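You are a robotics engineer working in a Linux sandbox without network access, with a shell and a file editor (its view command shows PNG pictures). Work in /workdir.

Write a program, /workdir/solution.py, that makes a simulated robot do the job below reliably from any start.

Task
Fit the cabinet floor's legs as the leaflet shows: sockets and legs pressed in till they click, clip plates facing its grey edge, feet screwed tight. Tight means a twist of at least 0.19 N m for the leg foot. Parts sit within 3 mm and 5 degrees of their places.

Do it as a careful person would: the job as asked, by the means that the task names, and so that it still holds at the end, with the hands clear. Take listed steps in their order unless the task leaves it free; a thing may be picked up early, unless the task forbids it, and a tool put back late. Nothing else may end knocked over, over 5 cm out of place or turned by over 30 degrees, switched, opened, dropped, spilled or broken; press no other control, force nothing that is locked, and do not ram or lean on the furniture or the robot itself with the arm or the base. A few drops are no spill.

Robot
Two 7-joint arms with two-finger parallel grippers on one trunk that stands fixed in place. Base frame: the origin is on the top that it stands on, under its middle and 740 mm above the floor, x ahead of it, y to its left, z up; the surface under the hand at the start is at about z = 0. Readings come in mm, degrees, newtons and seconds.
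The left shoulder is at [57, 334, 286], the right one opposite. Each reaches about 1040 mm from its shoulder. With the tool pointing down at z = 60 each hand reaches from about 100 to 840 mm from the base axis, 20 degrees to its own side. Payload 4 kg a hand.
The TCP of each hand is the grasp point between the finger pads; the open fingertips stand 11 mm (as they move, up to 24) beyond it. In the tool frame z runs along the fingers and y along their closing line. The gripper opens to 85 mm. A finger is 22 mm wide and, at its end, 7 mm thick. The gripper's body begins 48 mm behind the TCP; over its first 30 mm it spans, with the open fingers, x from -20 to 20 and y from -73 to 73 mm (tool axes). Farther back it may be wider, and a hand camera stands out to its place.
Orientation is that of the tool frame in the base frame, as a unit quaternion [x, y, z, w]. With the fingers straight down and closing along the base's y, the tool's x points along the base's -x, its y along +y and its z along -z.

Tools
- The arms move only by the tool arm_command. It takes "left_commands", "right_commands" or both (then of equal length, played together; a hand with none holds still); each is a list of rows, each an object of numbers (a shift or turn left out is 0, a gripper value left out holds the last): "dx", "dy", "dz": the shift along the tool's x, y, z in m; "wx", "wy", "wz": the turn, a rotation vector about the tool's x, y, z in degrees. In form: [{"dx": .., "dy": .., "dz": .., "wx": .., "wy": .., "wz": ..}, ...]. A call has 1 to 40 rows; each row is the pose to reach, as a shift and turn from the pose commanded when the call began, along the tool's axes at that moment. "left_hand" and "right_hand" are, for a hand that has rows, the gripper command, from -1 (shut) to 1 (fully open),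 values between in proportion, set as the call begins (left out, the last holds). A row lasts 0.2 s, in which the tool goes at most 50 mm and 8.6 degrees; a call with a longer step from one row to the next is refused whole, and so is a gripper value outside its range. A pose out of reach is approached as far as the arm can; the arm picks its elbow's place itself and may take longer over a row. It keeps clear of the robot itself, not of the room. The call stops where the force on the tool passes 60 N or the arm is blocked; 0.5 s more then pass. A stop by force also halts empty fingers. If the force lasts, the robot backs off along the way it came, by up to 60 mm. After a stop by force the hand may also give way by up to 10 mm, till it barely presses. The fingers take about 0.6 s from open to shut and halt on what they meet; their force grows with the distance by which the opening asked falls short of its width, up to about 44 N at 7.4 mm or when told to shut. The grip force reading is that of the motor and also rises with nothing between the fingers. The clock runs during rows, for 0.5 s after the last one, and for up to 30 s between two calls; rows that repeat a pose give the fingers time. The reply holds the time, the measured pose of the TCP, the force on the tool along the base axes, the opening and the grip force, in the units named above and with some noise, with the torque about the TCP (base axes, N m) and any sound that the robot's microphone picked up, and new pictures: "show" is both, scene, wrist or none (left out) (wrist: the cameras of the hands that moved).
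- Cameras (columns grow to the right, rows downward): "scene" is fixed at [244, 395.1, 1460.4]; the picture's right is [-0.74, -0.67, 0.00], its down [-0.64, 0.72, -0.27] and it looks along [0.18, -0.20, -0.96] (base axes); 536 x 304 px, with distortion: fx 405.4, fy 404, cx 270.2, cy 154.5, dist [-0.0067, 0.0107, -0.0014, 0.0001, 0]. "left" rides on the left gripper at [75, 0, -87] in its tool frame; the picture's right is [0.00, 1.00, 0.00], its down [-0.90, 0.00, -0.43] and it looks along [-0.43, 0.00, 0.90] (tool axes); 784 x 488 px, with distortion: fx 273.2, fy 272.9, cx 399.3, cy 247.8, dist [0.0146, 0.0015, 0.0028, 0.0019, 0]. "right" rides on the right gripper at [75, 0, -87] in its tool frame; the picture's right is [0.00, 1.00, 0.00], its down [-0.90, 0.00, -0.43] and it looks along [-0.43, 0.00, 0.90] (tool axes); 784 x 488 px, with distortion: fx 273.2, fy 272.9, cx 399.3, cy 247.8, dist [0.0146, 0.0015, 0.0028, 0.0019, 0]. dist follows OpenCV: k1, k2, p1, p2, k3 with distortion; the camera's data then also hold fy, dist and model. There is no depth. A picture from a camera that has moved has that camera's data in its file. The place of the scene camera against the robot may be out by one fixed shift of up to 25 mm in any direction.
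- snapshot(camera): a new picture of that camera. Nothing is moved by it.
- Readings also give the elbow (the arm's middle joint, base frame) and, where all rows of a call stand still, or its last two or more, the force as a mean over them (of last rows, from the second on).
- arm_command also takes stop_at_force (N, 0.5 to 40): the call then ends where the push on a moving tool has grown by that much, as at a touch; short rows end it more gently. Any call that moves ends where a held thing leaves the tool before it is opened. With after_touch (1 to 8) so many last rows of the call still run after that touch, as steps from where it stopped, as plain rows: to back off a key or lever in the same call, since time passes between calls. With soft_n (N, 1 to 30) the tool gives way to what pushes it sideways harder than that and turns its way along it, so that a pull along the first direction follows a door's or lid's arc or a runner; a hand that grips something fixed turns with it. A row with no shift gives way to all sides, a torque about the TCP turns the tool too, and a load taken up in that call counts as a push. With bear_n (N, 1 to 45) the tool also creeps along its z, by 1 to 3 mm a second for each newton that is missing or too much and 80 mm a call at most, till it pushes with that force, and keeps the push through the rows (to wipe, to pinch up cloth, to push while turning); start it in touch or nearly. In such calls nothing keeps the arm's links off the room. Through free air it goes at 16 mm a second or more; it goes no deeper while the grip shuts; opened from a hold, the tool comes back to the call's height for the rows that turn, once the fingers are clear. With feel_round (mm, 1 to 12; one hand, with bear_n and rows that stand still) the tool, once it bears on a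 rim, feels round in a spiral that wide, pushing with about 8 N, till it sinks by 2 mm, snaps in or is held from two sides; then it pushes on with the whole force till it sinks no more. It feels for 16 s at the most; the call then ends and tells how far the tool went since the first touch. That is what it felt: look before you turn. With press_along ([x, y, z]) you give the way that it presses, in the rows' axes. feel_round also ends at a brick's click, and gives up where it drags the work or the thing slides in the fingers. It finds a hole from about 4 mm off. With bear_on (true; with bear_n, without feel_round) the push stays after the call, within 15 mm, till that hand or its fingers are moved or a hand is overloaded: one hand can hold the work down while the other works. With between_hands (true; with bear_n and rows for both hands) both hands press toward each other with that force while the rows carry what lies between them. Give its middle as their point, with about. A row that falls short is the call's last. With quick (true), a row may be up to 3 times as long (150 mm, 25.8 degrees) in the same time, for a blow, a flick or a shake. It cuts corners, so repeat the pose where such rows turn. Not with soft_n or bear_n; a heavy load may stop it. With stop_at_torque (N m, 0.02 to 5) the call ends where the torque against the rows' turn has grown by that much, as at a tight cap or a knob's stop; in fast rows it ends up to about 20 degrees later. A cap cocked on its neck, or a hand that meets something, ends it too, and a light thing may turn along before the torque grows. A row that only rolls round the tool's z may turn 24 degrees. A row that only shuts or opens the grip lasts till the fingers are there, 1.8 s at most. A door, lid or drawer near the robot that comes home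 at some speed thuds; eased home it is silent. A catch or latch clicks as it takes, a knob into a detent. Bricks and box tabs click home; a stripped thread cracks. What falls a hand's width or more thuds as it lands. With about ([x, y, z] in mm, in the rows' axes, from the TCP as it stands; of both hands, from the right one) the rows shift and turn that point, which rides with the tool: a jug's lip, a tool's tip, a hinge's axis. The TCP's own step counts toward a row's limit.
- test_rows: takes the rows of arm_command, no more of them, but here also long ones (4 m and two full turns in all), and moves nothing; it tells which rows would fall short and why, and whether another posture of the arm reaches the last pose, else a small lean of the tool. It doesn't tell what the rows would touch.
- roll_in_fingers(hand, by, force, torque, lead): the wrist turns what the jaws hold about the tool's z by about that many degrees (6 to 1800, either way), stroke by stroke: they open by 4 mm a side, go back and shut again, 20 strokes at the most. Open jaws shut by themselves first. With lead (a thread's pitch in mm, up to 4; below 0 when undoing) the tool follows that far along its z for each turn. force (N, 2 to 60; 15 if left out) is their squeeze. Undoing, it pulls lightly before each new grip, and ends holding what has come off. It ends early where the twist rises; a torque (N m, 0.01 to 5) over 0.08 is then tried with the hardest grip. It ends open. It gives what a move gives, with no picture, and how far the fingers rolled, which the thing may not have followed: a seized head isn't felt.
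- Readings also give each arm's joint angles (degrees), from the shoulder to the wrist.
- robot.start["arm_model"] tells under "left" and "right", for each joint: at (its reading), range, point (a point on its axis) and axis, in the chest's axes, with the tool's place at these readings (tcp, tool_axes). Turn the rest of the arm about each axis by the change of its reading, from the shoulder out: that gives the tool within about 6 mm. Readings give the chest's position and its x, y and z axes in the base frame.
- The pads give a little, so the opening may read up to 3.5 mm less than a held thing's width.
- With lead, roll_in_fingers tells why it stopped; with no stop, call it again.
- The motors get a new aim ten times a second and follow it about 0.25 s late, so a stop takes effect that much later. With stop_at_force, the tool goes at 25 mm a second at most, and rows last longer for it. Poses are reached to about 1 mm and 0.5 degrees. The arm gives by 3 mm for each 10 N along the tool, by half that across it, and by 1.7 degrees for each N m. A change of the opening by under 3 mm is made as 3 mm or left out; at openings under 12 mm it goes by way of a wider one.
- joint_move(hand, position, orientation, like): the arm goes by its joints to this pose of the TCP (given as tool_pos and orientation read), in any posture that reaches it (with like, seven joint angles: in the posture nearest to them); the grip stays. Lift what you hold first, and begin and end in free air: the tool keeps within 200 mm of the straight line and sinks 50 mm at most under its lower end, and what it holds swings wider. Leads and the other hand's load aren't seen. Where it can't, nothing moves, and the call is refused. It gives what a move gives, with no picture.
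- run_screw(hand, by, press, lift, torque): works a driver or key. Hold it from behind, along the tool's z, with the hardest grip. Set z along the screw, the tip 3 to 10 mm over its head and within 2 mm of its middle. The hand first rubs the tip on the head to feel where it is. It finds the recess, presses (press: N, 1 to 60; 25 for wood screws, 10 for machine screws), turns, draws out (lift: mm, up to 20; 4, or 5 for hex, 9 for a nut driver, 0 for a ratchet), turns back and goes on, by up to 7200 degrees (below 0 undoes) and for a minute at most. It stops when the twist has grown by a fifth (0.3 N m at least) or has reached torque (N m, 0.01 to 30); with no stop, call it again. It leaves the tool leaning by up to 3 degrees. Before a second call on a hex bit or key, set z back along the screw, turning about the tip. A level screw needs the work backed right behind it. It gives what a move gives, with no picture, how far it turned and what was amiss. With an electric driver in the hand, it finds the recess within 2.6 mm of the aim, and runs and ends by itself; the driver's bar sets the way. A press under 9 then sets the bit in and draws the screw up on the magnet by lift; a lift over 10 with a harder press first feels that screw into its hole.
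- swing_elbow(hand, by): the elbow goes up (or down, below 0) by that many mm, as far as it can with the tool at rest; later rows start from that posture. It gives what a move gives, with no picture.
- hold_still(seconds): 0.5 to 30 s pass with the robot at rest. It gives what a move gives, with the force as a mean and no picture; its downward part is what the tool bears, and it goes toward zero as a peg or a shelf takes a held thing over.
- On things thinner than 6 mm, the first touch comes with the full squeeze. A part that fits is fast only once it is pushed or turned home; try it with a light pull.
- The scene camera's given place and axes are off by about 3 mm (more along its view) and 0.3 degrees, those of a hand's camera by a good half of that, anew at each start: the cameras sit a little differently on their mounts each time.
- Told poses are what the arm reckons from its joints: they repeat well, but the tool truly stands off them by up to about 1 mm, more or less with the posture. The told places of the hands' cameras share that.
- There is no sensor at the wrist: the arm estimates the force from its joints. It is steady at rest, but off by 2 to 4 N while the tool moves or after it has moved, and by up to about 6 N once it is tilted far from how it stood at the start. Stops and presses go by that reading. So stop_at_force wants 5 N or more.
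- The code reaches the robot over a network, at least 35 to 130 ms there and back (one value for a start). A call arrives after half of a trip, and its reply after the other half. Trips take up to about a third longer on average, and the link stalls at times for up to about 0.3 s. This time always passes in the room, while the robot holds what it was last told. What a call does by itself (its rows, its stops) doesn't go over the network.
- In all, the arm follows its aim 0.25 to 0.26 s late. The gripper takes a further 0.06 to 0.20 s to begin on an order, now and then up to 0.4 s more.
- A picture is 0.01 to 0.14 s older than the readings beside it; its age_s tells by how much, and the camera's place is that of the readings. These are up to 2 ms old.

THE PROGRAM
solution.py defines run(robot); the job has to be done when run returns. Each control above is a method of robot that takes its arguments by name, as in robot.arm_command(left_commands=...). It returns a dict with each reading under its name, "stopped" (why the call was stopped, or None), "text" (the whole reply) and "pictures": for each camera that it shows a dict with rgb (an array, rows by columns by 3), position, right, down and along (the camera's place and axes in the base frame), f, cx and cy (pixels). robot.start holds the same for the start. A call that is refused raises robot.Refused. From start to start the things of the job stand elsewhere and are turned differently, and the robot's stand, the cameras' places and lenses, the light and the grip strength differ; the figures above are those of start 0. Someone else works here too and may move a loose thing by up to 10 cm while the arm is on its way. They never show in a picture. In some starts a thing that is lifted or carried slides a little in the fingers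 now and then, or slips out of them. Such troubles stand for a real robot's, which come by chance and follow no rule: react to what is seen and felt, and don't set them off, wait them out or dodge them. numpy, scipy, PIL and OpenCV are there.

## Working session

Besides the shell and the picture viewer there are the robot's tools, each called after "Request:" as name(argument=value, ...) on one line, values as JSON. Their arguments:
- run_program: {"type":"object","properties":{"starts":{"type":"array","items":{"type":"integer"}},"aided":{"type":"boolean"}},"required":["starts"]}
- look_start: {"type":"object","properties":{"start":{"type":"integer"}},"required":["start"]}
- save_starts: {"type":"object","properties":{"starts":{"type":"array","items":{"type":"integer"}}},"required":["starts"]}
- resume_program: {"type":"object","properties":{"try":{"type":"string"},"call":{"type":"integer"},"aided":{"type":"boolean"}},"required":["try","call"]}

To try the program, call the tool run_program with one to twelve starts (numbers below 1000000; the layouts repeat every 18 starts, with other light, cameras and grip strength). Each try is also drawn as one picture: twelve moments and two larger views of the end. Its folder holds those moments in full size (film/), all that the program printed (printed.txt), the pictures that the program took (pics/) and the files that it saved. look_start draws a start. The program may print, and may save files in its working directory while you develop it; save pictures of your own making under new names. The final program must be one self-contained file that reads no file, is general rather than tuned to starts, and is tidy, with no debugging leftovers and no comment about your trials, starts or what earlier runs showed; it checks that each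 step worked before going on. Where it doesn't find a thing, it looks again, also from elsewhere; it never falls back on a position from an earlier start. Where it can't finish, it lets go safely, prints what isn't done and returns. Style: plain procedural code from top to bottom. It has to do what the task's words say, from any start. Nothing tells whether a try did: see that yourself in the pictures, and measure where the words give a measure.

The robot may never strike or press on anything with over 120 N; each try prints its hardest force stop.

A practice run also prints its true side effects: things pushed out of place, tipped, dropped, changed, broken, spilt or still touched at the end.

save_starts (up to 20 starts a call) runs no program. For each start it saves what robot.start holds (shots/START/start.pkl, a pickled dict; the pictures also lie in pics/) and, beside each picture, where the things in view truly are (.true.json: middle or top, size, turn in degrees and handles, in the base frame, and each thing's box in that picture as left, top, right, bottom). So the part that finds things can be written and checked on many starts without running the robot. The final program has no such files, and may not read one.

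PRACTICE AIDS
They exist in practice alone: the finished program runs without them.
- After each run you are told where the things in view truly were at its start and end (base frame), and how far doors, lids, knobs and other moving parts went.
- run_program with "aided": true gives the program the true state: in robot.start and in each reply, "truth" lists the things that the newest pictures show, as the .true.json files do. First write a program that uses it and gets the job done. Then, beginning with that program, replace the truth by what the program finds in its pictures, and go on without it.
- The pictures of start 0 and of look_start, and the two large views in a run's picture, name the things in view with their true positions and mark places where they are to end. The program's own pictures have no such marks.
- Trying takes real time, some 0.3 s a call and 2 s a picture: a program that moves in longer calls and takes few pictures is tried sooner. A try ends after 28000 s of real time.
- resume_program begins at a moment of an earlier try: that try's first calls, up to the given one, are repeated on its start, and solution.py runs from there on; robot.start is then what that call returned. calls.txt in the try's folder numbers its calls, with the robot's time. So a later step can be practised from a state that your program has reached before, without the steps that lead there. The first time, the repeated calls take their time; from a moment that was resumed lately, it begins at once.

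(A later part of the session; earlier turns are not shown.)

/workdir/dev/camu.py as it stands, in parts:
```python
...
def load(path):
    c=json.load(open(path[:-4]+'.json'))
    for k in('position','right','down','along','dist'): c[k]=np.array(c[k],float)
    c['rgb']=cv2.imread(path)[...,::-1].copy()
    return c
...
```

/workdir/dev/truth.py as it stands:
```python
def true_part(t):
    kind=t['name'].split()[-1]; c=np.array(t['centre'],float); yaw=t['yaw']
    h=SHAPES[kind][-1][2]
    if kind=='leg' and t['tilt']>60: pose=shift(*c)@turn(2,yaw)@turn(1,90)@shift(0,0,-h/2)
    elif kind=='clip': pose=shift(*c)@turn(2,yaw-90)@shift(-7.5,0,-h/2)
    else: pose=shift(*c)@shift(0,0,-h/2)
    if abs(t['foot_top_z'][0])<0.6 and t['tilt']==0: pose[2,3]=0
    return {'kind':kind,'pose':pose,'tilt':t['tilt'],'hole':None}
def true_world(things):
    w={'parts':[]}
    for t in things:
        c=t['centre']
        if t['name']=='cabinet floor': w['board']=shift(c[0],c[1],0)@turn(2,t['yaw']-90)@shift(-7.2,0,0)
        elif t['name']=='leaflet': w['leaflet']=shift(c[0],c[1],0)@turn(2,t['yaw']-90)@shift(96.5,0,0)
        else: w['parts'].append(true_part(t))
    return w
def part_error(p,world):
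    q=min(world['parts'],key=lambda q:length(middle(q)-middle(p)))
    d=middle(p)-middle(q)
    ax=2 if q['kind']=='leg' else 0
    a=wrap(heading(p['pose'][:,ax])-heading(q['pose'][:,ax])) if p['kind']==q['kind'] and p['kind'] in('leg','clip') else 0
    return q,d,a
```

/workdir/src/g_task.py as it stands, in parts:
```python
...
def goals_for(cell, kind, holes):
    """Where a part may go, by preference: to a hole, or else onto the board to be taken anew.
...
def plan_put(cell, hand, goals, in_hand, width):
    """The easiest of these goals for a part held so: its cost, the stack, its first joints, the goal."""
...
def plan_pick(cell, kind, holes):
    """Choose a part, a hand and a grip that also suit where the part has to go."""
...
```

```bash
cd /workdir && cat src/e_see.py
```

```text
# ---------------------------------------------------------------- pictures

def camera_of(shot):
    pose = np.eye(4)
    pose[:3] = np.column_stack([shot[key] for key in ("right", "down", "along", "position")])
    lens = np.array([[shot["f"], 0, shot["cx"]], [0, shot.get("fy", shot["f"]), shot["cy"]], [0, 0, 1]])
    return {"pose": pose, "lens": lens, "size": shot["rgb"].shape[1::-1]}


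def develop(cell, name, shot):
    """A picture without distortion, its colours taken against the table's."""
    picture = camera_of(shot)
    picture["pose"] = picture["pose"] @ cell["mount"][name]
    picture["spheres"] = np.vstack([MAST] + [robot_spheres(cell, hand, joints_now(cell, hand)) for hand in HANDS])
    maps = cv2.initUndistortRectifyMap(picture["lens"], np.array(shot.get("dist", [0.0] * 5)), None,
                                       picture["lens"], picture["size"], cv2.CV_32FC1)
    rgb = cv2.remap(np.float32(shot["rgb"]), *maps, cv2.INTER_CUBIC, borderMode=cv2.BORDER_REPLICATE)
    picture["light"] = np.maximum(cv2.GaussianBlur(rgb, (0, 0), 0.7), 0) + 8
    picture["colour"] = np.log(picture["light"]) @ COLOUR_AXES
    if cell["board"] is None:
        points = grid(np.arange(50, 650, 15), np.arange(-450, 550, 15), 0).reshape(-1, 3)
        tints = np.zeros((len(points), 1))
    else:
        points = carry(cell["board"], grid(np.arange(-270, 270, 15), np.arange(-570, 570, 15), 0).reshape(-1, 3))
        tints = (board_distance(cell, points) < 0)[:, None] * BOARD_TINT
    seen = in_view(cell, picture, points, 5.0)
    if seen.any():
        picture["colour"] -= np.median((colour_at(picture, project(picture, points)) - tints)[seen], axis=0)
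    return picture


def take_picture(cell, name):
    return develop(cell, name, cell["robot"].snapshot(camera=name)["pictures"][name])


def project(camera, points, pose=None):
    p = carry(np.linalg.inv(camera["pose"] if pose is None else pose), points)
    return p[..., :2] / np.maximum(p[..., 2:], 1e-3) * np.diag(camera["lens"])[:2] + camera["lens"][:2, 2]


def colour_at(picture, pixels, layer="colour"):
    where = np.float32(np.clip(pixels, -1, 9999)).reshape(len(pixels), -1, 2)
    colours = cv2.remap(picture[layer], where, None, cv2.INTER_LINEAR, borderMode=cv2.BORDER_REPLICATE)
    return colours.reshape(pixels.shape[:-1] + (3,))


def hides(part, eye, points, grow=0.0):
    """Which of these points a part hides from the eye."""
    to_part = np.linalg.inv(part["pose"])
    p = carry(to_part, points)
    d = carry(to_part, eye) - p
    flat, rise = d[..., :2], d[..., 2] + 1e-9
    hidden = np.zeros(p.shape[:-1], bool)
    for number, (x, y, r, low, high) in enumerate(cylinders(part["kind"])):
        a, b, start = (low - grow - p[..., 2]) / rise, (high + grow - p[..., 2]) / rise, p[..., :2] - (x, y)
        first, last = np.maximum(np.minimum(a, b), 0), np.minimum(np.maximum(a, b), 1)
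        nearest = np.clip(-(start * flat).sum(-1) / ((flat ** 2).sum(-1) + 1e-9), first, last)
        hit = (first < last) & (length(start + nearest[..., None] * flat) < r + grow)
        if part["kind"] == "clip" and number == 0:
            hit &= np.maximum(*[length(start + share[..., None] * flat) for share in (first, last)]) > BORES["clip"] - grow
        hidden |= hit
    return hidden


def in_view(cell, camera, points, margin, parts=()):
    """Which points are in the camera's frame and not hidden by the robot, the leaflet or these parts."""
    pixels, eye = project(camera, points), camera["pose"][:3, 3]
    seen = ((pixels > 4) & (pixels < np.array(camera["size"]) - 5)).all(-1)
    points, spheres = points[seen], camera["spheres"]
    spheres = spheres[length(spheres[:, :3] - eye) > spheres[:, 3] + 10]
    reach, centres = length(points - eye)[:, None], spheres[:, :3] - eye
    along = (points - eye) / reach @ centres.T
    nearest = np.clip(along, 0, reach)
    free = ((centres ** 2).sum(1) - 2 * nearest * along + nearest ** 2 > (spheres[:, 3] + margin) ** 2).all(1)
    if cell["leaflet"] is not None:
        shares = np.linspace(0, min(1.0, LEAFLET_RISE / eye[2]), 20)[:, None, None]
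        free &= leaflet_distance(cell, points + shares * (eye - points)).min(0) > 8
    for part in parts:
        free &= ~hides(part, eye, points, margin)
    seen[seen] = free
    return seen


# ---------------------------------------------------------------- fitting edges

def rim(radius, z, x=0.0, y=0.0):
    """An edge is given as pairs of close points along it."""
    a = np.linspace(0, 2 * np.pi, int(2.2 * radius), endpoint=False)[:, None] + [0, 0.004]
    return np.stack([x + radius * np.cos(a), y + radius * np.sin(a), np.full_like(a, z)], axis=-1)


def line(a, b, step=3.0):
    a, b = np.array(a, float), np.array(b, float)
    count = int(np.ceil(length(b - a) / step))
    return a + ((np.arange(count)[:, None] + [0.5, 0.55]) / count)[..., None] * (b - a)


def part_edges(part, eye):
    """The rims and the outline that a part shows to the eye."""
    kind, own_eye = part["kind"], carry(np.linalg.inv(part["pose"]), eye)
    top = SHAPES[kind][-1][2]
    edges = [rim(BORES[kind], top)] if kind in BORES else []
    for r, low, high in SHAPES[kind]:
        edges += [rim(r, low), rim(r, high)]
        half = np.degrees(np.arccos(r / max(length(own_eye[:2]), r)))
        for side in (half, -half) if half > 0 else ():
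            edges.append(carry(turn(2, heading(own_eye) + side), line((r, 0, low), (r, 0, high))))
    if kind == "clip":
        back, wing, neck = PLATE_FACE - PLATE_THICKNESS, PLATE_WIDTH / 2, NECK_WIDTH / 2
        half = [(21.0, neck), (back, neck), (back, wing), (PLATE_FACE, wing)]
        corners = half + [(x, -y) for x, y in half[::-1]]
        edges += [line(a + (z,), b + (z,), 2.0) for a, b in zip(corners, corners[1:]) for z in (0, top)]
    edges = carry(part["pose"], np.concatenate(edges))
    return edges[~hides(part, eye, edges[:, 0], -0.6)]


def all_parts(cell):
    """The parts that lie about or are fitted, and those in the hands."""
    held = [dict(part, pose=tool_now(cell, hand) @ part["in_hand"]) for hand, part in cell["held"].items() if part]
    return cell["parts"] + held


def shown(cell, picture, edges, hiding):
    return edges[in_view(cell, picture, edges[:, 0], 1.0, hiding)]


def board_edges(cell, picture):
    """What the picture shows of the board's top, its holes and the parts in them."""
    corners = [(x, y, BOARD_TOP) for x, y in ((BOARD_X[0], BOARD_Y[0]), (BOARD_X[0], BOARD_Y[1]),
                                              (BOARD_X[1] - GREY_EDGE, BOARD_Y[1]), (BOARD_X[1] - GREY_EDGE, BOARD_Y[0]))]
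    own = [line(a, b, 11.0) for a, b in zip(corners, corners[1:] + corners[:1])]
    own += [rim(HOLE_RADIUS, BOARD_TOP, x, y) for x, y in HOLES]
    parts = all_parts(cell)
    edges = [shown(cell, picture, carry(cell["board"], np.concatenate(own)), parts)]
    for part in parts:
        if part["hole"] is not None:
            own = part_edges(part, picture["pose"][:3, 3])
            own = own[own[:, 0, 2] > BOARD_TOP + 1]
            edges.append(shown(cell, picture, own, [other for other in parts if other is not part]))
    return np.concatenate(edges)


def fit_edges(views, frame, spread, camera_spread=(0,) * 6):
    """Move a model till its edges lie on those of the pictures; views are pairs of a picture and edges.

    The spreads tell how far it may be off along and about the frame's axes, and the camera along and about
    its own. Gives the model's motion, the camera's, and the share of the edges that was found.
    """
    spread = np.r_[spread, camera_spread].astype(float)
    scale = np.eye(12)[spread > 0] * spread
    views = [(picture, edges) for picture, edges in views if len(edges)]
    if sum(len(edges) for _, edges in views) < 15:
        return np.eye(4), np.eye(4), 0.0
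    steps, values, random = np.arange(-26, 26.1, 0.5), np.zeros(len(scale)), np.random.default_rng(0)

    def motions(values):
        return frame @ nudge((values @ scale)[:6]) @ np.linalg.inv(frame), nudge((values @ scale)[6:])

    def pixels(values):
        model, mount = motions(values)
        return np.concatenate([project(picture, carry(model, edges), picture["pose"] @ mount) for picture, edges in views])

    for reach in (1.0, 0.3, 0.0):
        pairs = pixels(values)
        along = pairs[:, 1] - pairs[:, 0]
        normals = along[:, ::-1] * [1, -1] / np.maximum(length(along), 1e-9)[:, None]
        slopes = np.column_stack([((pixels(values + 0.01 * unit) - pairs)[:, 0] * normals).sum(1) / 0.01
                                  for unit in np.eye(len(values))])
        across = np.split(pairs[:, :1] + steps[:, None] * normals[:, None], np.cumsum([len(e) for _, e in views])[:-1])
        light = np.concatenate([colour_at(picture, where, "light") for (picture, _), where in zip(views, across)])
        rise = (np.roll(light, 2, axis=1) - np.roll(light, -2, axis=1)) / cv2.dilate(light, np.ones((1, 13)))
        contrast = length(rise @ COLOUR_AXES * [1, 2.5, 2.5])
        contrast[:, :2] = contrast[:, -2:] = 0
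        strength = contrast ** 2 / (contrast ** 2 + 0.12 ** 2)
        tries = random.normal(0, reach, (2000 if reach else 1, len(values)))
        tries[0] = 0
        columns = np.clip(np.rint((slopes @ tries.T - steps[0]) * 2).astype(int), 0, len(steps) - 1)
        merit = np.take_along_axis(strength, columns, axis=1).mean(0) - 0.004 * ((values + tries) ** 2).sum(1)
        change = tries[np.argmax(merit)]
        for _ in range(8):
            near = np.exp(-0.5 * ((steps - (slopes @ change)[:, None]) / 1.2) ** 2)
            pull = near * contrast ** 3 + 1e-12
            found, weight = pull @ steps / pull.sum(1), (near * strength).sum(1) / (near.sum(1) + 1e-9)
            change = np.linalg.solve(slopes.T * weight @ slopes + np.eye(len(values)), slopes.T * weight @ found - values)
        values = values + change
    window = np.abs(steps - (slopes @ change)[:, None])
    on_edge, beside = (contrast * (window <= 1.0)).max(1), (contrast * (window <= 2.5)).max(1)
    return *motions(values), float(np.mean((on_edge > 0.07) & (on_edge > 0.9 * beside)))


def refit_part(cell, picture, part, frame, spread):
    """A part's pose as the picture shows it, and how well it shows it."""
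    edges = part_edges(part, picture["pose"][:3, 3])
    others = [other for other in all_parts(cell) if length(middle(other) - middle(part)) > 30]
    motion, _, share = fit_edges([(picture, shown(cell, picture, edges, others))], frame, spread)
    return motion @ part["pose"], share


def move_board(cell, pose):
    """The board lies flat on the table, and the fitted parts go with it."""
    pose = shift(*pose[:2, 3]) @ turn(2, heading(pose[:, 0]))
    for part in cell["parts"]:
        if part["hole"] is not None:
            part["pose"] = pose @ np.linalg.inv(cell["board"]) @ part["pose"]
    cell["board"] = pose


def refit_board(cell, picture):
    motion, _, share = fit_edges([(picture, board_edges(cell, picture))], cell["board"], (3, 3, 0.7, 0, 0, 1),
                                 (0, 0, 0, 0.1, 0.1, 0.1))
    if share > 0.5:
        move_board(cell, motion @ cell["board"])
    return share > 0.5


# ---------------------------------------------------------------- finding things

def chart(cell, picture, centre, half, step, z=0.0, parts=()):
    """A level plane as the picture shows it: its points, their colours, and which of them are in view."""
    span = step * np.arange(-(half // step), half // step + 1)
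    points = grid(centre[0] + span, centre[1] + span, z)
    coarse = in_view(cell, picture, points[1::3, 1::3], 4.0, parts)
    seen = np.pad(coarse.repeat(3, 0).repeat(3, 1), (0, 2))[:len(span), :len(span)]
    return points, colour_at(picture, project(picture, points)), seen


def soft(excess):
    return np.clip(excess, -1, 1).astype(np.float32)


def match(evidence, inside, beside):
    """Where a shape fits best on a chart of evidence for and against it: its merit, row and column."""
    weights = inside / max(inside.sum(), 1) - beside / max(beside.sum(), 1)
    merits = cv2.matchTemplate(np.float32(evidence), np.float32(weights / 2), cv2.TM_CCORR)
    row, column = np.unravel_index(np.argmax(merits), merits.shape)
    return float(merits[row, column]), row + len(inside) // 2, column + len(inside) // 2


def find_board(cell, picture, near):
    """The board's pose from its wooden top, either way round; nothing if it does not show."""
    points, colours, seen = chart(cell, picture, near, 700, 4.0, BOARD_TOP)
    wooden = soft((colours[..., 2] - colours[..., 1] - 0.14) / 0.05) * seen
    span, half = 4.0 * np.arange(-60, 61), np.array([BOARD_X[1] - GREY_EDGE - BOARD_X[0], 2 * BOARD_Y[1]]) / 2
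    tries = []
    for yaw in np.arange(0, 180, 1.5):
        beyond = (np.abs(carry(turn(2, -yaw), grid(span, span, 0))[..., :2]) - half).max(-1)
        tries.append(match(wooden, beyond < 0, (beyond > 0) & (beyond < 20)) + (yaw,))
    merit, row, column, yaw = max(tries)
    return [shift(*points[row, column, :2]) @ turn(2, yaw + about) @ shift(-half[0] - BOARD_X[0])
            for about in (0, 180) if merit > 0.5]


def front_merit(cell, picture, pose):
    """How well the board fits this way round: its holes lie off its middle, and its front edge is grey."""
    trial = dict(cell, board=pose)
    _, _, share = fit_edges([(picture, board_edges(trial, picture))], pose, (3, 3, 0, 0, 0, 1))
    strip = carry(pose, grid(BOARD_X[1] + np.arange(-9, 4.0), np.arange(-170, 171, 5), BOARD_TOP))
    clear = in_view(cell, picture, strip, 4.0).all(0)
    blue = colour_at(picture, project(picture, strip))[:, clear, 1]
    return share + 2 * (np.median(blue, axis=1).max() if clear.sum() > 10 else 0.05)


def find_leaflet(cell, picture):
    """The leaflet's pose from the white margin along its lower edge, behind the board; both ends must show."""
    points, colours, seen = chart(cell, picture, cell["board"][:3, 3], 750, 3.0)
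    paper = soft((colours[..., 1] + 0.1 * colours[..., 0] - 0.055) / 0.03) * seen
    own, span, tries = carry(np.linalg.inv(cell["board"]), points), 3.0 * np.arange(-85, 86), []
    paper *= (own[..., 0] < BOARD_X[0]) & (own[..., 0] > BOARD_X[0] - 230)
    for yaw in heading(cell["board"][:, 0]) + np.arange(-24, 25, 1.5):
        x, y, _ = np.moveaxis(carry(turn(2, -yaw), grid(span, span, 0)), -1, 0)
        margin, beyond = (x < 0) & (x > -9), np.abs(y) - LEAFLET_WIDTH / 2
        table = (x > 0) & (x < 9) & (beyond < 0) | (np.abs(x) < 9) & (beyond > 0) & (beyond < 30)
        tries.append(match(paper, margin & (beyond < 0), table) + (yaw,))
    merit, row, column, yaw = max(tries)
    pose = shift(*points[row, column]) @ turn(2, yaw)
    corners = [(-LEAFLET_RUN * up, LEAFLET_WIDTH / 2 * side, LEAFLET_RISE * up)
               for up, side in ((0.6, -1), (0, -1), (0, 1), (0.6, 1))]
    edges = carry(pose, np.concatenate([line(a, b, 5.0) for a, b in zip(corners, corners[1:])]))
    motion, _, share = fit_edges([(picture, shown(cell, picture, edges, ()))], pose, (3, 8, 0, 0, 0, 1))
    x, y, _ = np.moveaxis(carry(np.linalg.inv(motion @ pose), points), -1, 0)
    ends = [sign * paper[(x < 0) & (x > -9) & (np.abs(side * y - LEAFLET_WIDTH / 2 + 15 * sign) < 10)]
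            for side in (1, -1) for sign in (1, -1)]
    whole = all(end.sum() > 0.3 * len(end) for end in ends)
    return motion @ pose if merit > 0.6 and share > 0.6 and whole else None


def best_parts(cell, picture, points, colours, evidence, kinds):
    """The parts that may make the blob in the middle of a patch of the chart, each with its merit."""
    eye, seed, inner = picture["pose"][:3, 3], points[len(points) // 2, len(points) // 2], points[10:-10, 10:-10]
    floor = BOARD_TOP * (board_distance(cell, seed + (eye - seed) * 35 / eye[2] - 25 * UP) < 0)
    spot = seed + (eye - seed) * (floor + 18) / eye[2] - 18 * UP
    core = slice(len(points) // 2 - 8, len(points) // 2 + 9)
    lightness, tries = np.median(colours[core, core, 0][evidence[core, core] >= evidence[core, core].mean()]), []
    for kind in kinds:
        darkest, usual, lightest = LIGHTNESS[kind]
        if not darkest < lightness < lightest:
            continue
        own = np.minimum(evidence, soft(np.minimum(colours[..., 0] - darkest, lightest - colours[..., 0]) / 0.15))
        own[evidence == 0] = 0
        for tilt, spin in RESTS[kind][:None if kind in cell["dropped"] else 1]:
            turned, rest = [], resting(kind, tilt, spin)
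            for yaw in np.arange(0, 360, 360 if tilt % 180 == 0 and kind != "clip" else 12):
                part = {"kind": kind, "pose": shift(*spot) @ turn(2, yaw) @ rest, "hole": None}
                inside = hides(part, eye, inner)
                merit, row, column = match(own, inside, cv2.dilate(np.uint8(inside), np.ones((5, 5))) > inside)
                part["pose"] = shift(*(points[row, column] - seed) * (1 - (floor + 18) / eye[2])) @ part["pose"]
                part["merit"] = merit - 0.15 * (lightness - usual) ** 2 - 0.04 * (tilt != RESTS[kind][0][0])
                turned.append(part)
            best = int(np.argmax([part["merit"] for part in turned]))
            tries += [turned[best]] + [turned[best - len(turned) // 2]] * (len(turned) > 1)
    return tries


def blemish(picture, part):
    """A foot's sole is plain but for its shading, unlike a socket seen from above: how far this part's is from that."""
    own = grid(np.arange(-15, 16, 3), np.arange(-15, 16, 3), SHAPES["foot"][-1][2]).reshape(-1, 3)
    sole = carry(part["pose"], own)
    if part["kind"] != "foot" or hides(part, picture["pose"][:3, 3], sole, -0.6).any():
        return 0.0
    lightness = colour_at(picture, project(picture, sole))[:, 0]
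    shading = own @ np.linalg.lstsq(own, lightness, rcond=None)[0]
    return float(np.clip(7 * (lightness - shading).std() - 0.45, 0, 0.8))


def settled(cell, picture, part):
    """A loose part, fitted to the picture as it rests."""
    turns, part = part["kind"] == "clip" or abs(part["pose"][2, 2]) < 0.9, dict(part)
    for spread in ((2.5, 2.5, 0, 0, 0, 5 * turns), (1, 1, 0, 0, 0, 2 * turns)):
        part["pose"], part["share"] = refit_part(cell, picture, part, shift(*middle(part)), spread)
    return dict(part, range=length(middle(part) - picture["pose"][:3, 3]))


def find_parts(cell, picture, near, half, kinds):
    """The loose parts of these kinds that the picture shows round a place.

    After searches in vain, a poorer likeness will do: a part may have come to lean on something.
    """
    fitted = [part for part in all_parts(cell) if part["hole"] is not None or "in_hand" in part]
    points, colours, seen = chart(cell, picture, near, half + 110, 2.5, 0.0, fitted)
    eye, found = picture["pose"][:3, 3], []
    evidence = soft(np.maximum(colours[..., 1] + 0.1 * np.maximum(colours[..., 0], 0) - 0.075,
                               -0.2 * (colours[..., 0] + 0.85)) / 0.035)
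    evidence *= seen
    surroundings = 1.4 * cv2.GaussianBlur(np.float32((evidence > -0.6) & seen), (0, 0), 22)
    wanted = np.pad(np.ones(np.array(seen.shape) - 84, bool), 42) & (length(points - eye) < 1.75 * eye[2])
    for _ in range(30):
        blobs = cv2.morphologyEx(np.float32(evidence > 0), cv2.MORPH_CLOSE, np.ones((11, 11)))
        heat = (cv2.GaussianBlur(blobs, (0, 0), 6) - surroundings) * wanted
        row, column = np.unravel_index(np.argmax(heat), heat.shape)
        if heat[row, column] < 0.1:
            break
        patch = np.s_[row - 42:row + 43, column - 42:column + 43]
        tries = best_parts(cell, picture, points[patch], colours[patch], evidence[patch], kinds)
        least = max([part["merit"] - 0.2 for part in tries] + [0.4])
        tries = [settled(cell, picture, part) for part in tries if part["merit"] > least]
        for part in tries:
            part["merit"] += part["share"] - blemish(picture, part)
        best = max(tries, key=lambda part: part["merit"], default=None)
        if best is not None and best["merit"] > 1.0 - 0.1 * min(cell["searches"], 3) * (best["kind"] in cell["dropped"]):
            found.append(best)
            evidence[patch][hides(best, eye, points[patch], 4.0)] = 0
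        wanted[row - 8:row + 9, column - 8:column + 9] = False
    return found
```

```bash
cd /workdir && cat src/f_look.py; cat dev/mk.py; cat dev/sum.sh; cat tmp/j10.py; ls runs/030_start34 | head -50
```

```text
# ---------------------------------------------------------------- looking round

def plainly_seen(cell, camera, points):
    """At which of these points on the table a part would show whole and from high enough."""
    eye = camera["pose"][:3, 3]
    corners = points[:, None] * [1, 1, 0] + grid([-35, 35], [-35, 35], 20).reshape(-1, 3)
    fitted = [part for part in cell["parts"] if part["hole"] is not None]
    return in_view(cell, camera, corners, 8.0, fitted).all(1) & (length(points - eye) < 1.5 * eye[2])


def look_at(cell, points, weights, distance, hands=HANDS):
    """Take a hand to where its camera sees most of these points; gives that hand, or None."""
    random, count, views = cell["random"], 240, []
    bearings = random.uniform(0, 360, count)
    tools = (turn(2, bearings) @ turn(1, 180 + 32 * random.uniform(0, 1, count) ** 2)
             @ turn(2, random.uniform(0, 360, count)) @ shift(0, 0, -distance))
    aims = points[random.choice(len(points), (count, 2), p=weights / weights.sum())]
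    tools[:, :3, 3] += aims[:, 0] + np.clip((aims[:, 1] - aims[:, 0]) / 2, -120, 120)
    for hand in hands:
        other, camera = HANDS[hand == "left"], cell["cameras"][hand]
        numbers, joints, costs = postures(cell, hand, tools[:, None], (0,))
        fixed = np.vstack([MAST, robot_spheres(cell, other, cell["rest"][other])])
        free = clearance(cell, hand, joints[:, 0], load_spheres(cell, hand), floor=60.0) > 35
        for number, posture, cost in list(zip(numbers[free], joints[free, 0], costs[free]))[:70]:
            spheres = np.vstack([fixed, robot_spheres(cell, hand, posture)])
            gain = weights @ plainly_seen(cell, dict(camera, pose=tools[number] @ camera["pose"], spheres=spheres), points)
            cost += 0.3 * travel_cost(joints_now(cell, hand), posture) + 40 * (cell["busy"] not in (hand, None))
            views.append((gain / (250 + cost), hand, posture))
    for gain, hand, posture in sorted(views, key=lambda view: -view[0])[:4]:
        if gain > 0 and go_to(cell, hand, posture):
            return hand
    return None


def board_points(cell, back=0.0, side=0.0):
    """Points on the table under the board, and that far behind it and to its sides."""
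    xs, ys = np.arange(BOARD_X[0] - back, BOARD_X[1] + 1, 38), np.linspace(BOARD_Y[0] - side, BOARD_Y[1] + side, 11)
    return carry(cell["board"], grid(xs, ys, 0).reshape(-1, 3))


def locate_board(cell):
    """Find the board from high above, which of its edges is the grey one, and the leaflet behind it.

    Gives the hand that looked and its picture, or nothing.
    """
    front_known = cell["leaflet"] is not None
    if cell["board"] is None:
        cell["board"] = (find_board(cell, take_picture(cell, "scene"), (400, 50)) + [shift(350, 80)])[0]
    for attempt in range(10):
        behind = front_known and cell["leaflet"] is None
        points = board_points(cell, 230.0 * behind, 40.0 + 80 * behind + 20 * attempt)
        hand = look_at(cell, points, np.ones(len(points)), 390)
        if hand is None:
            continue
        picture = take_picture(cell, hand)
        poses = find_board(cell, picture, cell["board"][:3, 3])
        if not poses:
            continue
        merits = [pose[:3, 0] @ cell["board"][:3, 0] if front_known else front_merit(cell, picture, pose) for pose in poses]
        move_board(cell, poses[int(np.argmax(merits))])
        if refit_board(cell, picture) and abs(merits[0] - merits[1]) > 0.15:
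            front_known = True
            if cell["leaflet"] is None:
                cell["leaflet"] = find_leaflet(cell, picture)
            if cell["leaflet"] is not None:
                return hand, picture
    return None, None


def board_in_place(cell, picture):
    """Fit the board to a close picture. Where that fails, find it anew from above, unless that was just done."""
    if refit_board(cell, picture) or cell["located"] == cell["rounds"] - 1:
        return True
    cell["located"] = cell["rounds"]
    locate_board(cell)
    return False


def calibrate(cell, hand):
    """Find how a hand's camera truly sits, from the board seen with the hand turned three ways."""
    points, views = board_points(cell), []
    if look_at(cell, points, np.exp(-(length(points - points.mean(0)) / 90) ** 2), 200, (hand,)) is None:
        return
    posture = joints_now(cell, hand)
    for roll in np.array([125.0, 0.0, -125.0]) * (1 if posture[6] > 0 else -1):
        posture[6] = roll
        if clearance(cell, hand, posture, load_spheres(cell, hand))[0] > 20 and go_to(cell, hand, posture):
            views.append(take_picture(cell, hand))
    if len(views) < 2 or not refit_board(cell, views[0]):
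        return
    for _ in range(2):
        motion, mount, share = fit_edges([(picture, board_edges(cell, picture)) for picture in views], cell["board"],
                                         (2.5, 2.5, 0.3, 0.1, 0.1, 0.3), (1.5, 1.5, 2.5, 0.25, 0.25, 0.25))
        if share > 0.6:
            move_board(cell, motion @ cell["board"])
            cell["mount"][hand] = cell["mount"][hand] @ mount
            for picture in views:
                picture["pose"] = picture["pose"] @ mount


def loose_parts(cell, kind=None):
    return [part for part in cell["parts"] if part["hole"] is None and kind in (None, part["kind"])]


def forget(cell, part):
    cell["parts"] = [other for other in cell["parts"] if other is not part]


def search_anew(cell, near):
    """All of the table counts as not yet seen, and most of all what is near this point."""
    points = carry(cell["board"], grid(np.arange(-400, 401, 50), np.arange(-700, 701, 50), 0).reshape(-1, 3))
    reach = np.min([length(points - arm["points"][0] * [1, 1, 0]) for arm in cell["arms"].values()], axis=0)
    cell["unseen"] = points[(reach > 70) & (reach < 1000) & (leaflet_distance(cell, points) > 10)
                            & (wall_distance(cell, points) > 0)]
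    cell["focus"] = np.array(near)


def note_parts(cell, picture, near, half):
    """Bring what is known of the loose parts round a place up to what this picture shows."""
    used = [part["kind"] for part in all_parts(cell) if part["hole"] is not None or "in_hand" in part]
    found = find_parts(cell, picture, near, half, [kind for kind in PLACES if used.count(kind) < len(PLACES[kind])])
    for part in loose_parts(cell):
        place, again = middle(part), settled(cell, picture, part)
        rivals = [new for new in found if length(middle(new) - place) < 35]
        found = [new for new in found if length(middle(new) - place) >= 35]
        if again["share"] > max([new["share"] + 0.1 for new in rivals], default=0.75):
            rivals = [again]
        if any(length(middle(new) - place) > 8 or new["range"] - 80 < part["range"] for new in rivals):
            forget(cell, part)
            found += rivals
        elif not rivals and np.abs(place - near)[:2].max() < half - 40 and plainly_seen(cell, picture, place[None])[0]:
            forget(cell, part)
            search_anew(cell, place)
    cell["parts"] += found
    unseen = cell["unseen"]
    cell["unseen"] = unseen[~(plainly_seen(cell, picture, unseen) & (np.abs(unseen - near)[:, :2].max(1) < half - 40))]


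def seen_again(cell, hand, part):
    """The part as the hand's camera shows it now; nothing if it is not where it was."""
    place, part["range"] = middle(part), np.inf
    note_parts(cell, take_picture(cell, hand), place, 220)
    forget(cell, part)
    for seen in loose_parts(cell, part["kind"]):
        if length(middle(seen) - place) < 15:
            return seen
    search_anew(cell, place)
    return None


def find_missing(cell):
    """Look over the table till all parts are known, or no place is left to look at."""
    for _ in range(12):
        known = [part["kind"] for part in all_parts(cell)]
        if len(cell["unseen"]) == 0 or all(known.count(kind) >= len(PLACES[kind]) for kind in PLACES):
            return
        hand = look_at(cell, cell["unseen"], 1 / (1 + (length(cell["unseen"] - cell["focus"]) / 330) ** 4), 340)
        if hand is None:
            break
        picture = take_picture(cell, hand)
        refit_board(cell, picture)
        note_parts(cell, picture, picture["pose"][:3, 3], 560)
    cell["unseen"] = cell["unseen"][:0]
import sys,os,base64,glob
# mk.py [extra.py] [run_folder call]
src=''.join(open('/workdir/src/'+n).read() for n in sorted(os.listdir('/workdir/src')) if n.endswith('.py'))
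args=sys.argv[1:]
if args==['final']: open('/workdir/solution.py','w').write(src); sys.exit()
src+='\n\n'+open('/workdir/dev/truth.py').read()+open('/workdir/dev/logwrap.py').read()
src+='\ndef _resumed(cell):\n    do_job(cell)\n'
extra=[a for a in args if a.endswith('.py')]; args=[a for a in args if not a.endswith('.py')]
if args:
    f=glob.glob('/workdir/runs/%s*/**/state_%04d.pkl'%(args[0],int(args[1])),recursive=True)[0]
    src+='\n_CALL=%d\n_STATE=%r\n'%(int(args[1]),base64.b64encode(open(f,'rb').read()))
for e in extra: src+='\n'+open(e).read()
open('/workdir/solution.py','w').write(src)
#!/bin/bash
# sum.sh RUN : anomalies of each try
for d in /workdir/runs/$1*; do echo "== $(basename $d): $(tr '\n' ';' < $d/printed.txt | cut -c1-300)"; grep -n "^## \|NO WAY\|REFUSED\|Trace\|insert False\|top False\|real time\|force on the tool passed\|blocked\|thud\|crack" $d/log.txt | awk '/## ->.*FAILED/{print prev " => FAILED"} /## [a-z]/{prev=$0} /NO WAY|REFUSED|Trace|False|NO PLAN|real time|passed|blocked|thud|crack/{print} /locate_board/{if(n++)print}' | cut -c1-${2:-170}; done
exec(open('/workdir/dev/lib.py').read())
np.set_printoptions(suppress=True,linewidth=200,precision=1)
cell=pickle.load(open('runs/030_start26/state_0362.pkl','rb'))
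part=loose_parts(cell,'clip')[0]
G=goals_for(cell,'clip',[0])
for awk,grip,width in grips('clip'):
  if width!=57: continue
  for hand in HANDS:
    st=approach(alike('clip',part['pose'])@grip); c=best_posture(cell,hand,st,hand_spheres(width+16),[part])[0]
    if c<np.inf: print(awk,hand,'lean %.0f'%np.degrees(np.arccos(-grip[2,2])),np.linalg.inv(grip)[:3,3],'pick %.0f'%c,[round(plan_put(cell,hand,g,np.linalg.inv(grip),width)[0]) if np.isfinite(plan_put(cell,hand,g,np.linalg.inv(grip),width)[0]) else None for g in G])
cell=pickle.load(open('runs/030_start26/state_0370.pkl','rb')); part=cell['held']['left']; print(part['in_hand'])
print([plan_put(cell,'left',g,part['in_hand'],57)[0] for g in goals_for(cell,'clip',[0])])
calls.txt
film
film.png
log.txt
pics
printed.txt
snap_0003.pkl
snap_0005.pkl
snap_0011.pkl
snap_0014.pkl
snap_0017.pkl
snap_0022.pkl
snap_0025.pkl
snap_0028.pkl
snap_0031.pkl
snap_0036.pkl
snap_0039.pkl
snap_0044.pkl
snap_0050.pkl
snap_0060.pkl
snap_0063.pkl
snap_0067.pkl
snap_0073.pkl
snap_0083.pkl
snap_0086.pkl
snap_0090.pkl
snap_0096.pkl
snap_0105.pkl
snap_0108.pkl
snap_0114.pkl
snap_0116.pkl
snap_0118.pkl
snap_0121.pkl
snap_0123.pkl
snap_0125.pkl
snap_0128.pkl
snap_0130.pkl
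snap_0134.pkl
snap_0142.pkl
snap_0144.pkl
snap_0146.pkl
snap_0149.pkl
snap_0154.pkl
snap_0157.pkl
snap_0159.pkl
snap_0162.pkl
snap_0165.pkl
snap_0168.pkl
snap_0172.pkl
snap_0179.pkl
```

```bash
cd /workdir && ls runs/030_start34 | grep state | tr '\n' ' '; grep -n "^##" runs/030_start34/log.txt | sed -n 20,75p | cut -c1-200
```

```text
state_0028.pkl state_0041.pkl state_0048.pkl state_0057.pkl state_0065.pkl state_0071.pkl state_0079.pkl state_0088.pkl state_0094.pkl state_0102.pkl state_0110.pkl state_0111.pkl state_0121.pkl state_0157.pkl state_0170.pkl state_0176.pkl state_0184.pkl state_0190.pkl state_0198.pkl state_0204.pkl state_0212.pkl state_0218.pkl state_0226.pkl state_0232.pkl state_0240.pkl state_0246.pkl state_0254.pkl state_0260.pkl state_0268.pkl state_0278.pkl state_0288.pkl state_0295.pkl state_0308.pkl state_0320.pkl state_0327.pkl state_0336.pkl state_0345.pkl state_0352.pkl state_0362.pkl state_0374.pkl state_0381.pkl state_0394.pkl state_0403.pkl state_0410.pkl state_0419.pkl state_0433.pkl state_0440.pkl state_0451.pkl state_0462.pkl state_0471.pkl state_0479.pkl state_0481.pkl state_0491.pkl state_0499.pkl state_0513.pkl state_0517.pkl state_0526.pkl state_0532.pkl state_0545.pkl state_0553.pkl state_0559.pkl state_0572.pkl state_0583.pkl state_0591.pkl state_0604.pkl state_0613.pkl state_0620.pkl 188:## pick_up left socket[155.1, 519.9, 18.2] m1.17 lean 15 width 41
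200:## -> pick_up OK
201:## put_down left socket [0]
203:## -> put_down FAILED
238:## pick_up left socket[199.3, 554.6, 18.2] tilt180>0 m1.54 lean 165 width 55
252:## -> pick_up FAILED
344:## NO PLAN socket [0] []
369:## pick_up left socket[199.5, 552.1, 18.2] tilt180>0 m1.61 lean 165 width 55
384:## -> pick_up OK
385:## put_down left socket [0]
395:## -> put_down OK
396:## pick_up left socket[200.5, 552.2, 18.3] tilt180>-9 lean 165 width 55
410:## -> pick_up OK
411:## put_down left socket [0]
421:## -> put_down OK
422:## pick_up left socket[200.7, 552.8, 18.3] tilt180>-2 lean 165 width 55
437:## -> pick_up OK
438:## put_down left socket [0]
448:## -> put_down OK
449:## pick_up left socket[200.7, 552.7, 18.3] tilt180>-2 lean 165 width 55
462:## -> pick_up OK
463:## put_down left socket [0]
473:## -> put_down OK
474:## pick_up left socket[200.0, 552.5, 18.2] tilt180>-5 lean 165 width 55
487:## -> pick_up OK
488:## put_down left socket [0]
498:## -> put_down OK
499:## pick_up left socket[200.0, 552.9, 18.2] tilt180>-1 lean 165 width 55
516:## -> pick_up OK
517:## put_down left socket [0]
527:## -> put_down OK
528:## pick_up left socket[199.8, 553.1, 18.2] tilt180>-6 lean 165 width 55
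545:## -> pick_up OK
546:## put_down left socket [0]
556:## -> put_down OK
557:## pick_up left socket[199.6, 553.2, 18.2] tilt180>5 lean 165 width 55
570:## -> pick_up OK
571:## put_down left socket [0]
586:## -> put_down OK
587:## pick_up left socket[313.6, 106.0, 45.4] tilt106>-105 lean 60 width 41
601:## -> pick_up OK
602:## put_down left socket [0]
615:## -> put_down OK
616:## press_home socket hole 0
632:## -> press_home OK
633:## pick_up right leg[373.9, -137.0, 16.0] tilt90>101 m1.42 lean 45 width 32
654:## -> pick_up OK
655:## put_down right leg [0, 1, 2, 3]
668:## -> put_down OK
669:## press_home leg hole 1
681:## -> press_home OK
682:## pick_up right leg[442.2, -132.1, 16.0] tilt90>-101 m1.51 lean 45 width 32
696:## -> pick_up OK
697:## put_down right leg [0, 2, 3]
710:## -> put_down OK
711:## press_home leg hole 3
```

```bash
cd /workdir && cat > tmp/j11.py <<'EOF'
exec(open('/workdir/dev/lib.py').read())
np.set_printoptions(suppress=True,linewidth=200,precision=2)
for n in (176,190,204,218):
    cell=pickle.load(open('runs/030_start34/state_%04d.pkl'%n,'rb'))
    part=cell['held']['left']
    if part is None: print(n,'none held'); continue
    print(n,part['in_hand'])
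    G=goals_for(cell,'socket',[0])
    print([plan_put(cell,'left',g,part['in_hand'],55)[0] for g in G])
for n in (170,184,198):
    cell=pickle.load(open('runs/030_start34/state_%04d.pkl'%n,'rb'))
    p=plan_pick(cell,'socket',[0])
    print(n,p and (p[0],np.linalg.inv(p[2]),p[3]))
    if p:
        G=goals_for(cell,'socket',[0])
        print([plan_put(cell,p[0],g,np.linalg.inv(p[2]),p[3])[0] for g in G])
EOF
python3 tmp/j11.py; sed -n 369,396p runs/030_start34/log.txt | cut -c1-260
```

```text
176 none held
190 none held
204 none held
218 none held
170 None
184 None
198 None
## pick_up left socket[199.5, 552.1, 18.2] tilt180>0 m1.61 lean 165 width 55
163 t440 joint l  -> [208.9, 561.5, 118.2] F [0.0, 0.4, -0.3] Tz 0.23 gap 71.2 q [-54, 24, 1, 120, 3, 51, 8]  
164 t441 arm_c l left_han=0.67 n=1 to=[0, 0, 0, 0, 0, 0] -> [209.1, 561.9, 118.4] F [-0.1, 0.5, -0.4] Tz 0.2 gap 71.2 q [-54, 24, 1, 120, 3, 51, 8]  
165 snap left
   #     blemish 0.80 foot[206.6, 558.2, 20.3] m0.80
   #     blemish 0.77 foot[202.4, 554.3, 20.3] m0.61
   #     blemish 0.77 foot[202.4, 554.4, 20.3] m0.59
   #   seen socket[200.5, 552.2, 18.2] tilt180>0 m1.18
   # again socket[200.5, 552.2, 18.2] tilt180>0 m1.18 share 0.71
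166 t442 arm_c l n=1 to=[2.8, 0.7, 14.6, 0.0, 0.0, 0.0] -> [208.7, 559.4, 103.4] F [0.5, -0.3, -0.6] Tz 0.17 gap 71.2 q [-54, 25, 1, 122, 3, 48, 8]  
167 t446 arm_c l stop_at_=10 n=15 to=[9.1, 0.0, 69.4, -0.0, -0.0, 0.0] -> [202.4, 553.6, 34.1] F [0.6, -0.6, -1.0] Tz 0.09 gap 71.2 q [-54, 35, 2, 126, 3, 34, 8]  
168 snap left
   # refit pick_up socket[200.6, 552.1, 17.9] tilt180>0 m1.18 moved [0.1, -0.1, -0.3] turned [0.0, 0.0, 0.0] share 0.78
169 t448 arm_c l left_han=-1.0 n=1 to=[0, 0, 0, 0, 0, 0] -> [202.4, 553.6, 34.4] F [0.5, -0.6, -0.9] Tz 0.08 gap 55.6 q [-54, 35, 2, 126, 3, 34, 8]  
170 t449 arm_c l n=3 to=[-19.4, 0.0, -72.4, -0.0, -0.0, 0.0] -> [202.2, 553.4, 110.1] F [0.4, -0.4, -1.4] Tz -0.07 gap 55.6 q [-53, 24, 2, 123, 2, 48, 8]  
## -> pick_up OK
## put_down left socket [0]
171 t450 joint l  -> [202.7, 553.9, 114.9] F [-0.1, 0.0, -0.9] Tz -0.07 gap 55.6 q [-53, 23, 2, 122, 2, 49, 8]  
172 snap left
   # refit check_hold socket[201.1, 551.8, 98.4] tilt180>-133 m1.18 moved [0.1, -0.4, 0.0] turned [-0.1, 0.1, -0.0] share 0.68
   # refit check_hold socket[201.0, 551.8, 98.4] tilt180>-133 m1.18 moved [0.0, -0.4, -0.0] turned [-0.2, 0.2, -0.0] share 0.68
   # held now socket[201.1, 551.8, 98.4] tilt180>-133 m1.18
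173 t453 arm_c l stop_at_=10 n=14 to=[18.0, -0.3, 65.6, 0.0, 0.2, -0.0] -> [202.0, 554.4, 46.7] F [0.3, -0.3, 1.1] Tz 0.14 gap 55.6 q [-53, 33, 2, 126, 2, 36, 8]  
174 t456 arm_c l stop_at_=8 n=14 to=[6.7, -0.0, 25.1, -0.0, -0.0, -0.0] -> [202.2, 554.4, 34.5] F [0.6, 0.3, 1.0] Tz 0.15 gap 55.6 q [-53, 35, 2, 126, 2, 34, 8]  ['stopped in row 10 (left hand): TOUCH']
175 t457 arm_c l left_han=0.67 n=1 to=[0, 0, 0, 0, 0, 0] -> [202.2, 554.4, 34.4] F [0.5, 0.3, 0.6] Tz 0.13 gap 70.7 q [-53, 35, 2, 126, 2, 34, 8]  
176 t458 arm_c l n=3 to=[-23.3, 0.0, -86.8, 0.0, -0.0, -0.0] -> [201.5, 553.9, 124.5] F [0.7, 0.1, -0.5] Tz -0.04 gap 70.7 q [-53, 22, 3, 122, 2, 51, 9]  
## -> put_down OK
## pick_up left socket[200.5, 552.2, 18.3] tilt180>-9 lean 165 width 55
```

```bash
cd /workdir && sed -i 's/for n in (176,190,204,218)/for n in (170,184,198)/; s/^for n in (170,184,198):\n    cell=pickle.load(open(.runs.030_start34.state_%04d.pkl.%n,.rb.))\n    p=/XX/' tmp/j11.py && python3 - <<'EOF'
s=open('/workdir/tmp/j11.py').read()
i=s.rindex('for n in (170,184,198)')
s=s[:i]+s[i:].replace('(170,184,198)','(176,190,204)')
open('/workdir/tmp/j11.py','w').write(s)
EOF
python3 tmp/j11.py
```

```text
170 [[-0.68  0.68  0.26 -2.75]
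 [-0.71 -0.71 -0.   -0.  ]
 [ 0.18 -0.18  0.97 -1.1 ]
 [ 0.    0.    0.    1.  ]]
[inf, inf, inf]
184 [[-0.68  0.68  0.26 -2.68]
 [-0.71 -0.71  0.   -0.  ]
 [ 0.18 -0.18  0.97 -1.48]
 [ 0.    0.    0.    1.  ]]
[inf, inf, inf]
198 [[-0.68  0.68  0.26 -1.86]
 [-0.71 -0.71 -0.   -0.  ]
 [ 0.18 -0.18  0.97 -1.13]
 [ 0.    0.    0.    1.  ]]
[inf, inf, inf]
176 ('left', array([[-0.97,  0.  ,  0.26, -2.6 ],
       [ 0.  , -1.  ,  0.  , -0.  ],
       [ 0.26,  0.  ,  0.97, -1.51],
       [ 0.  ,  0.  ,  0.  ,  1.  ]]), 55.0)
[inf, inf, np.float64(54.605655668878036)]
190 ('left', array([[-0.97,  0.  ,  0.26, -2.6 ],
       [ 0.  , -1.  ,  0.  , -0.  ],
       [ 0.26,  0.  ,  0.97, -1.51],
       [ 0.  ,  0.  ,  0.  ,  1.  ]]), 55.0)
[inf, inf, np.float64(47.23991897063101)]
204 ('left', array([[-0.97,  0.  ,  0.26, -2.6 ],
       [ 0.  , -1.  ,  0.  , -0.  ],
       [ 0.26,  0.  ,  0.97, -1.51],
       [ 0.  ,  0.  ,  0.  ,  1.  ]]), 55.0)
[inf, inf, np.float64(41.34270640169294)]
```

```bash
cd /workdir && python3 dev/mk.py && python3 -c "import ast;ast.parse(open('solution.py').read())"
```

```text
(no output)
```

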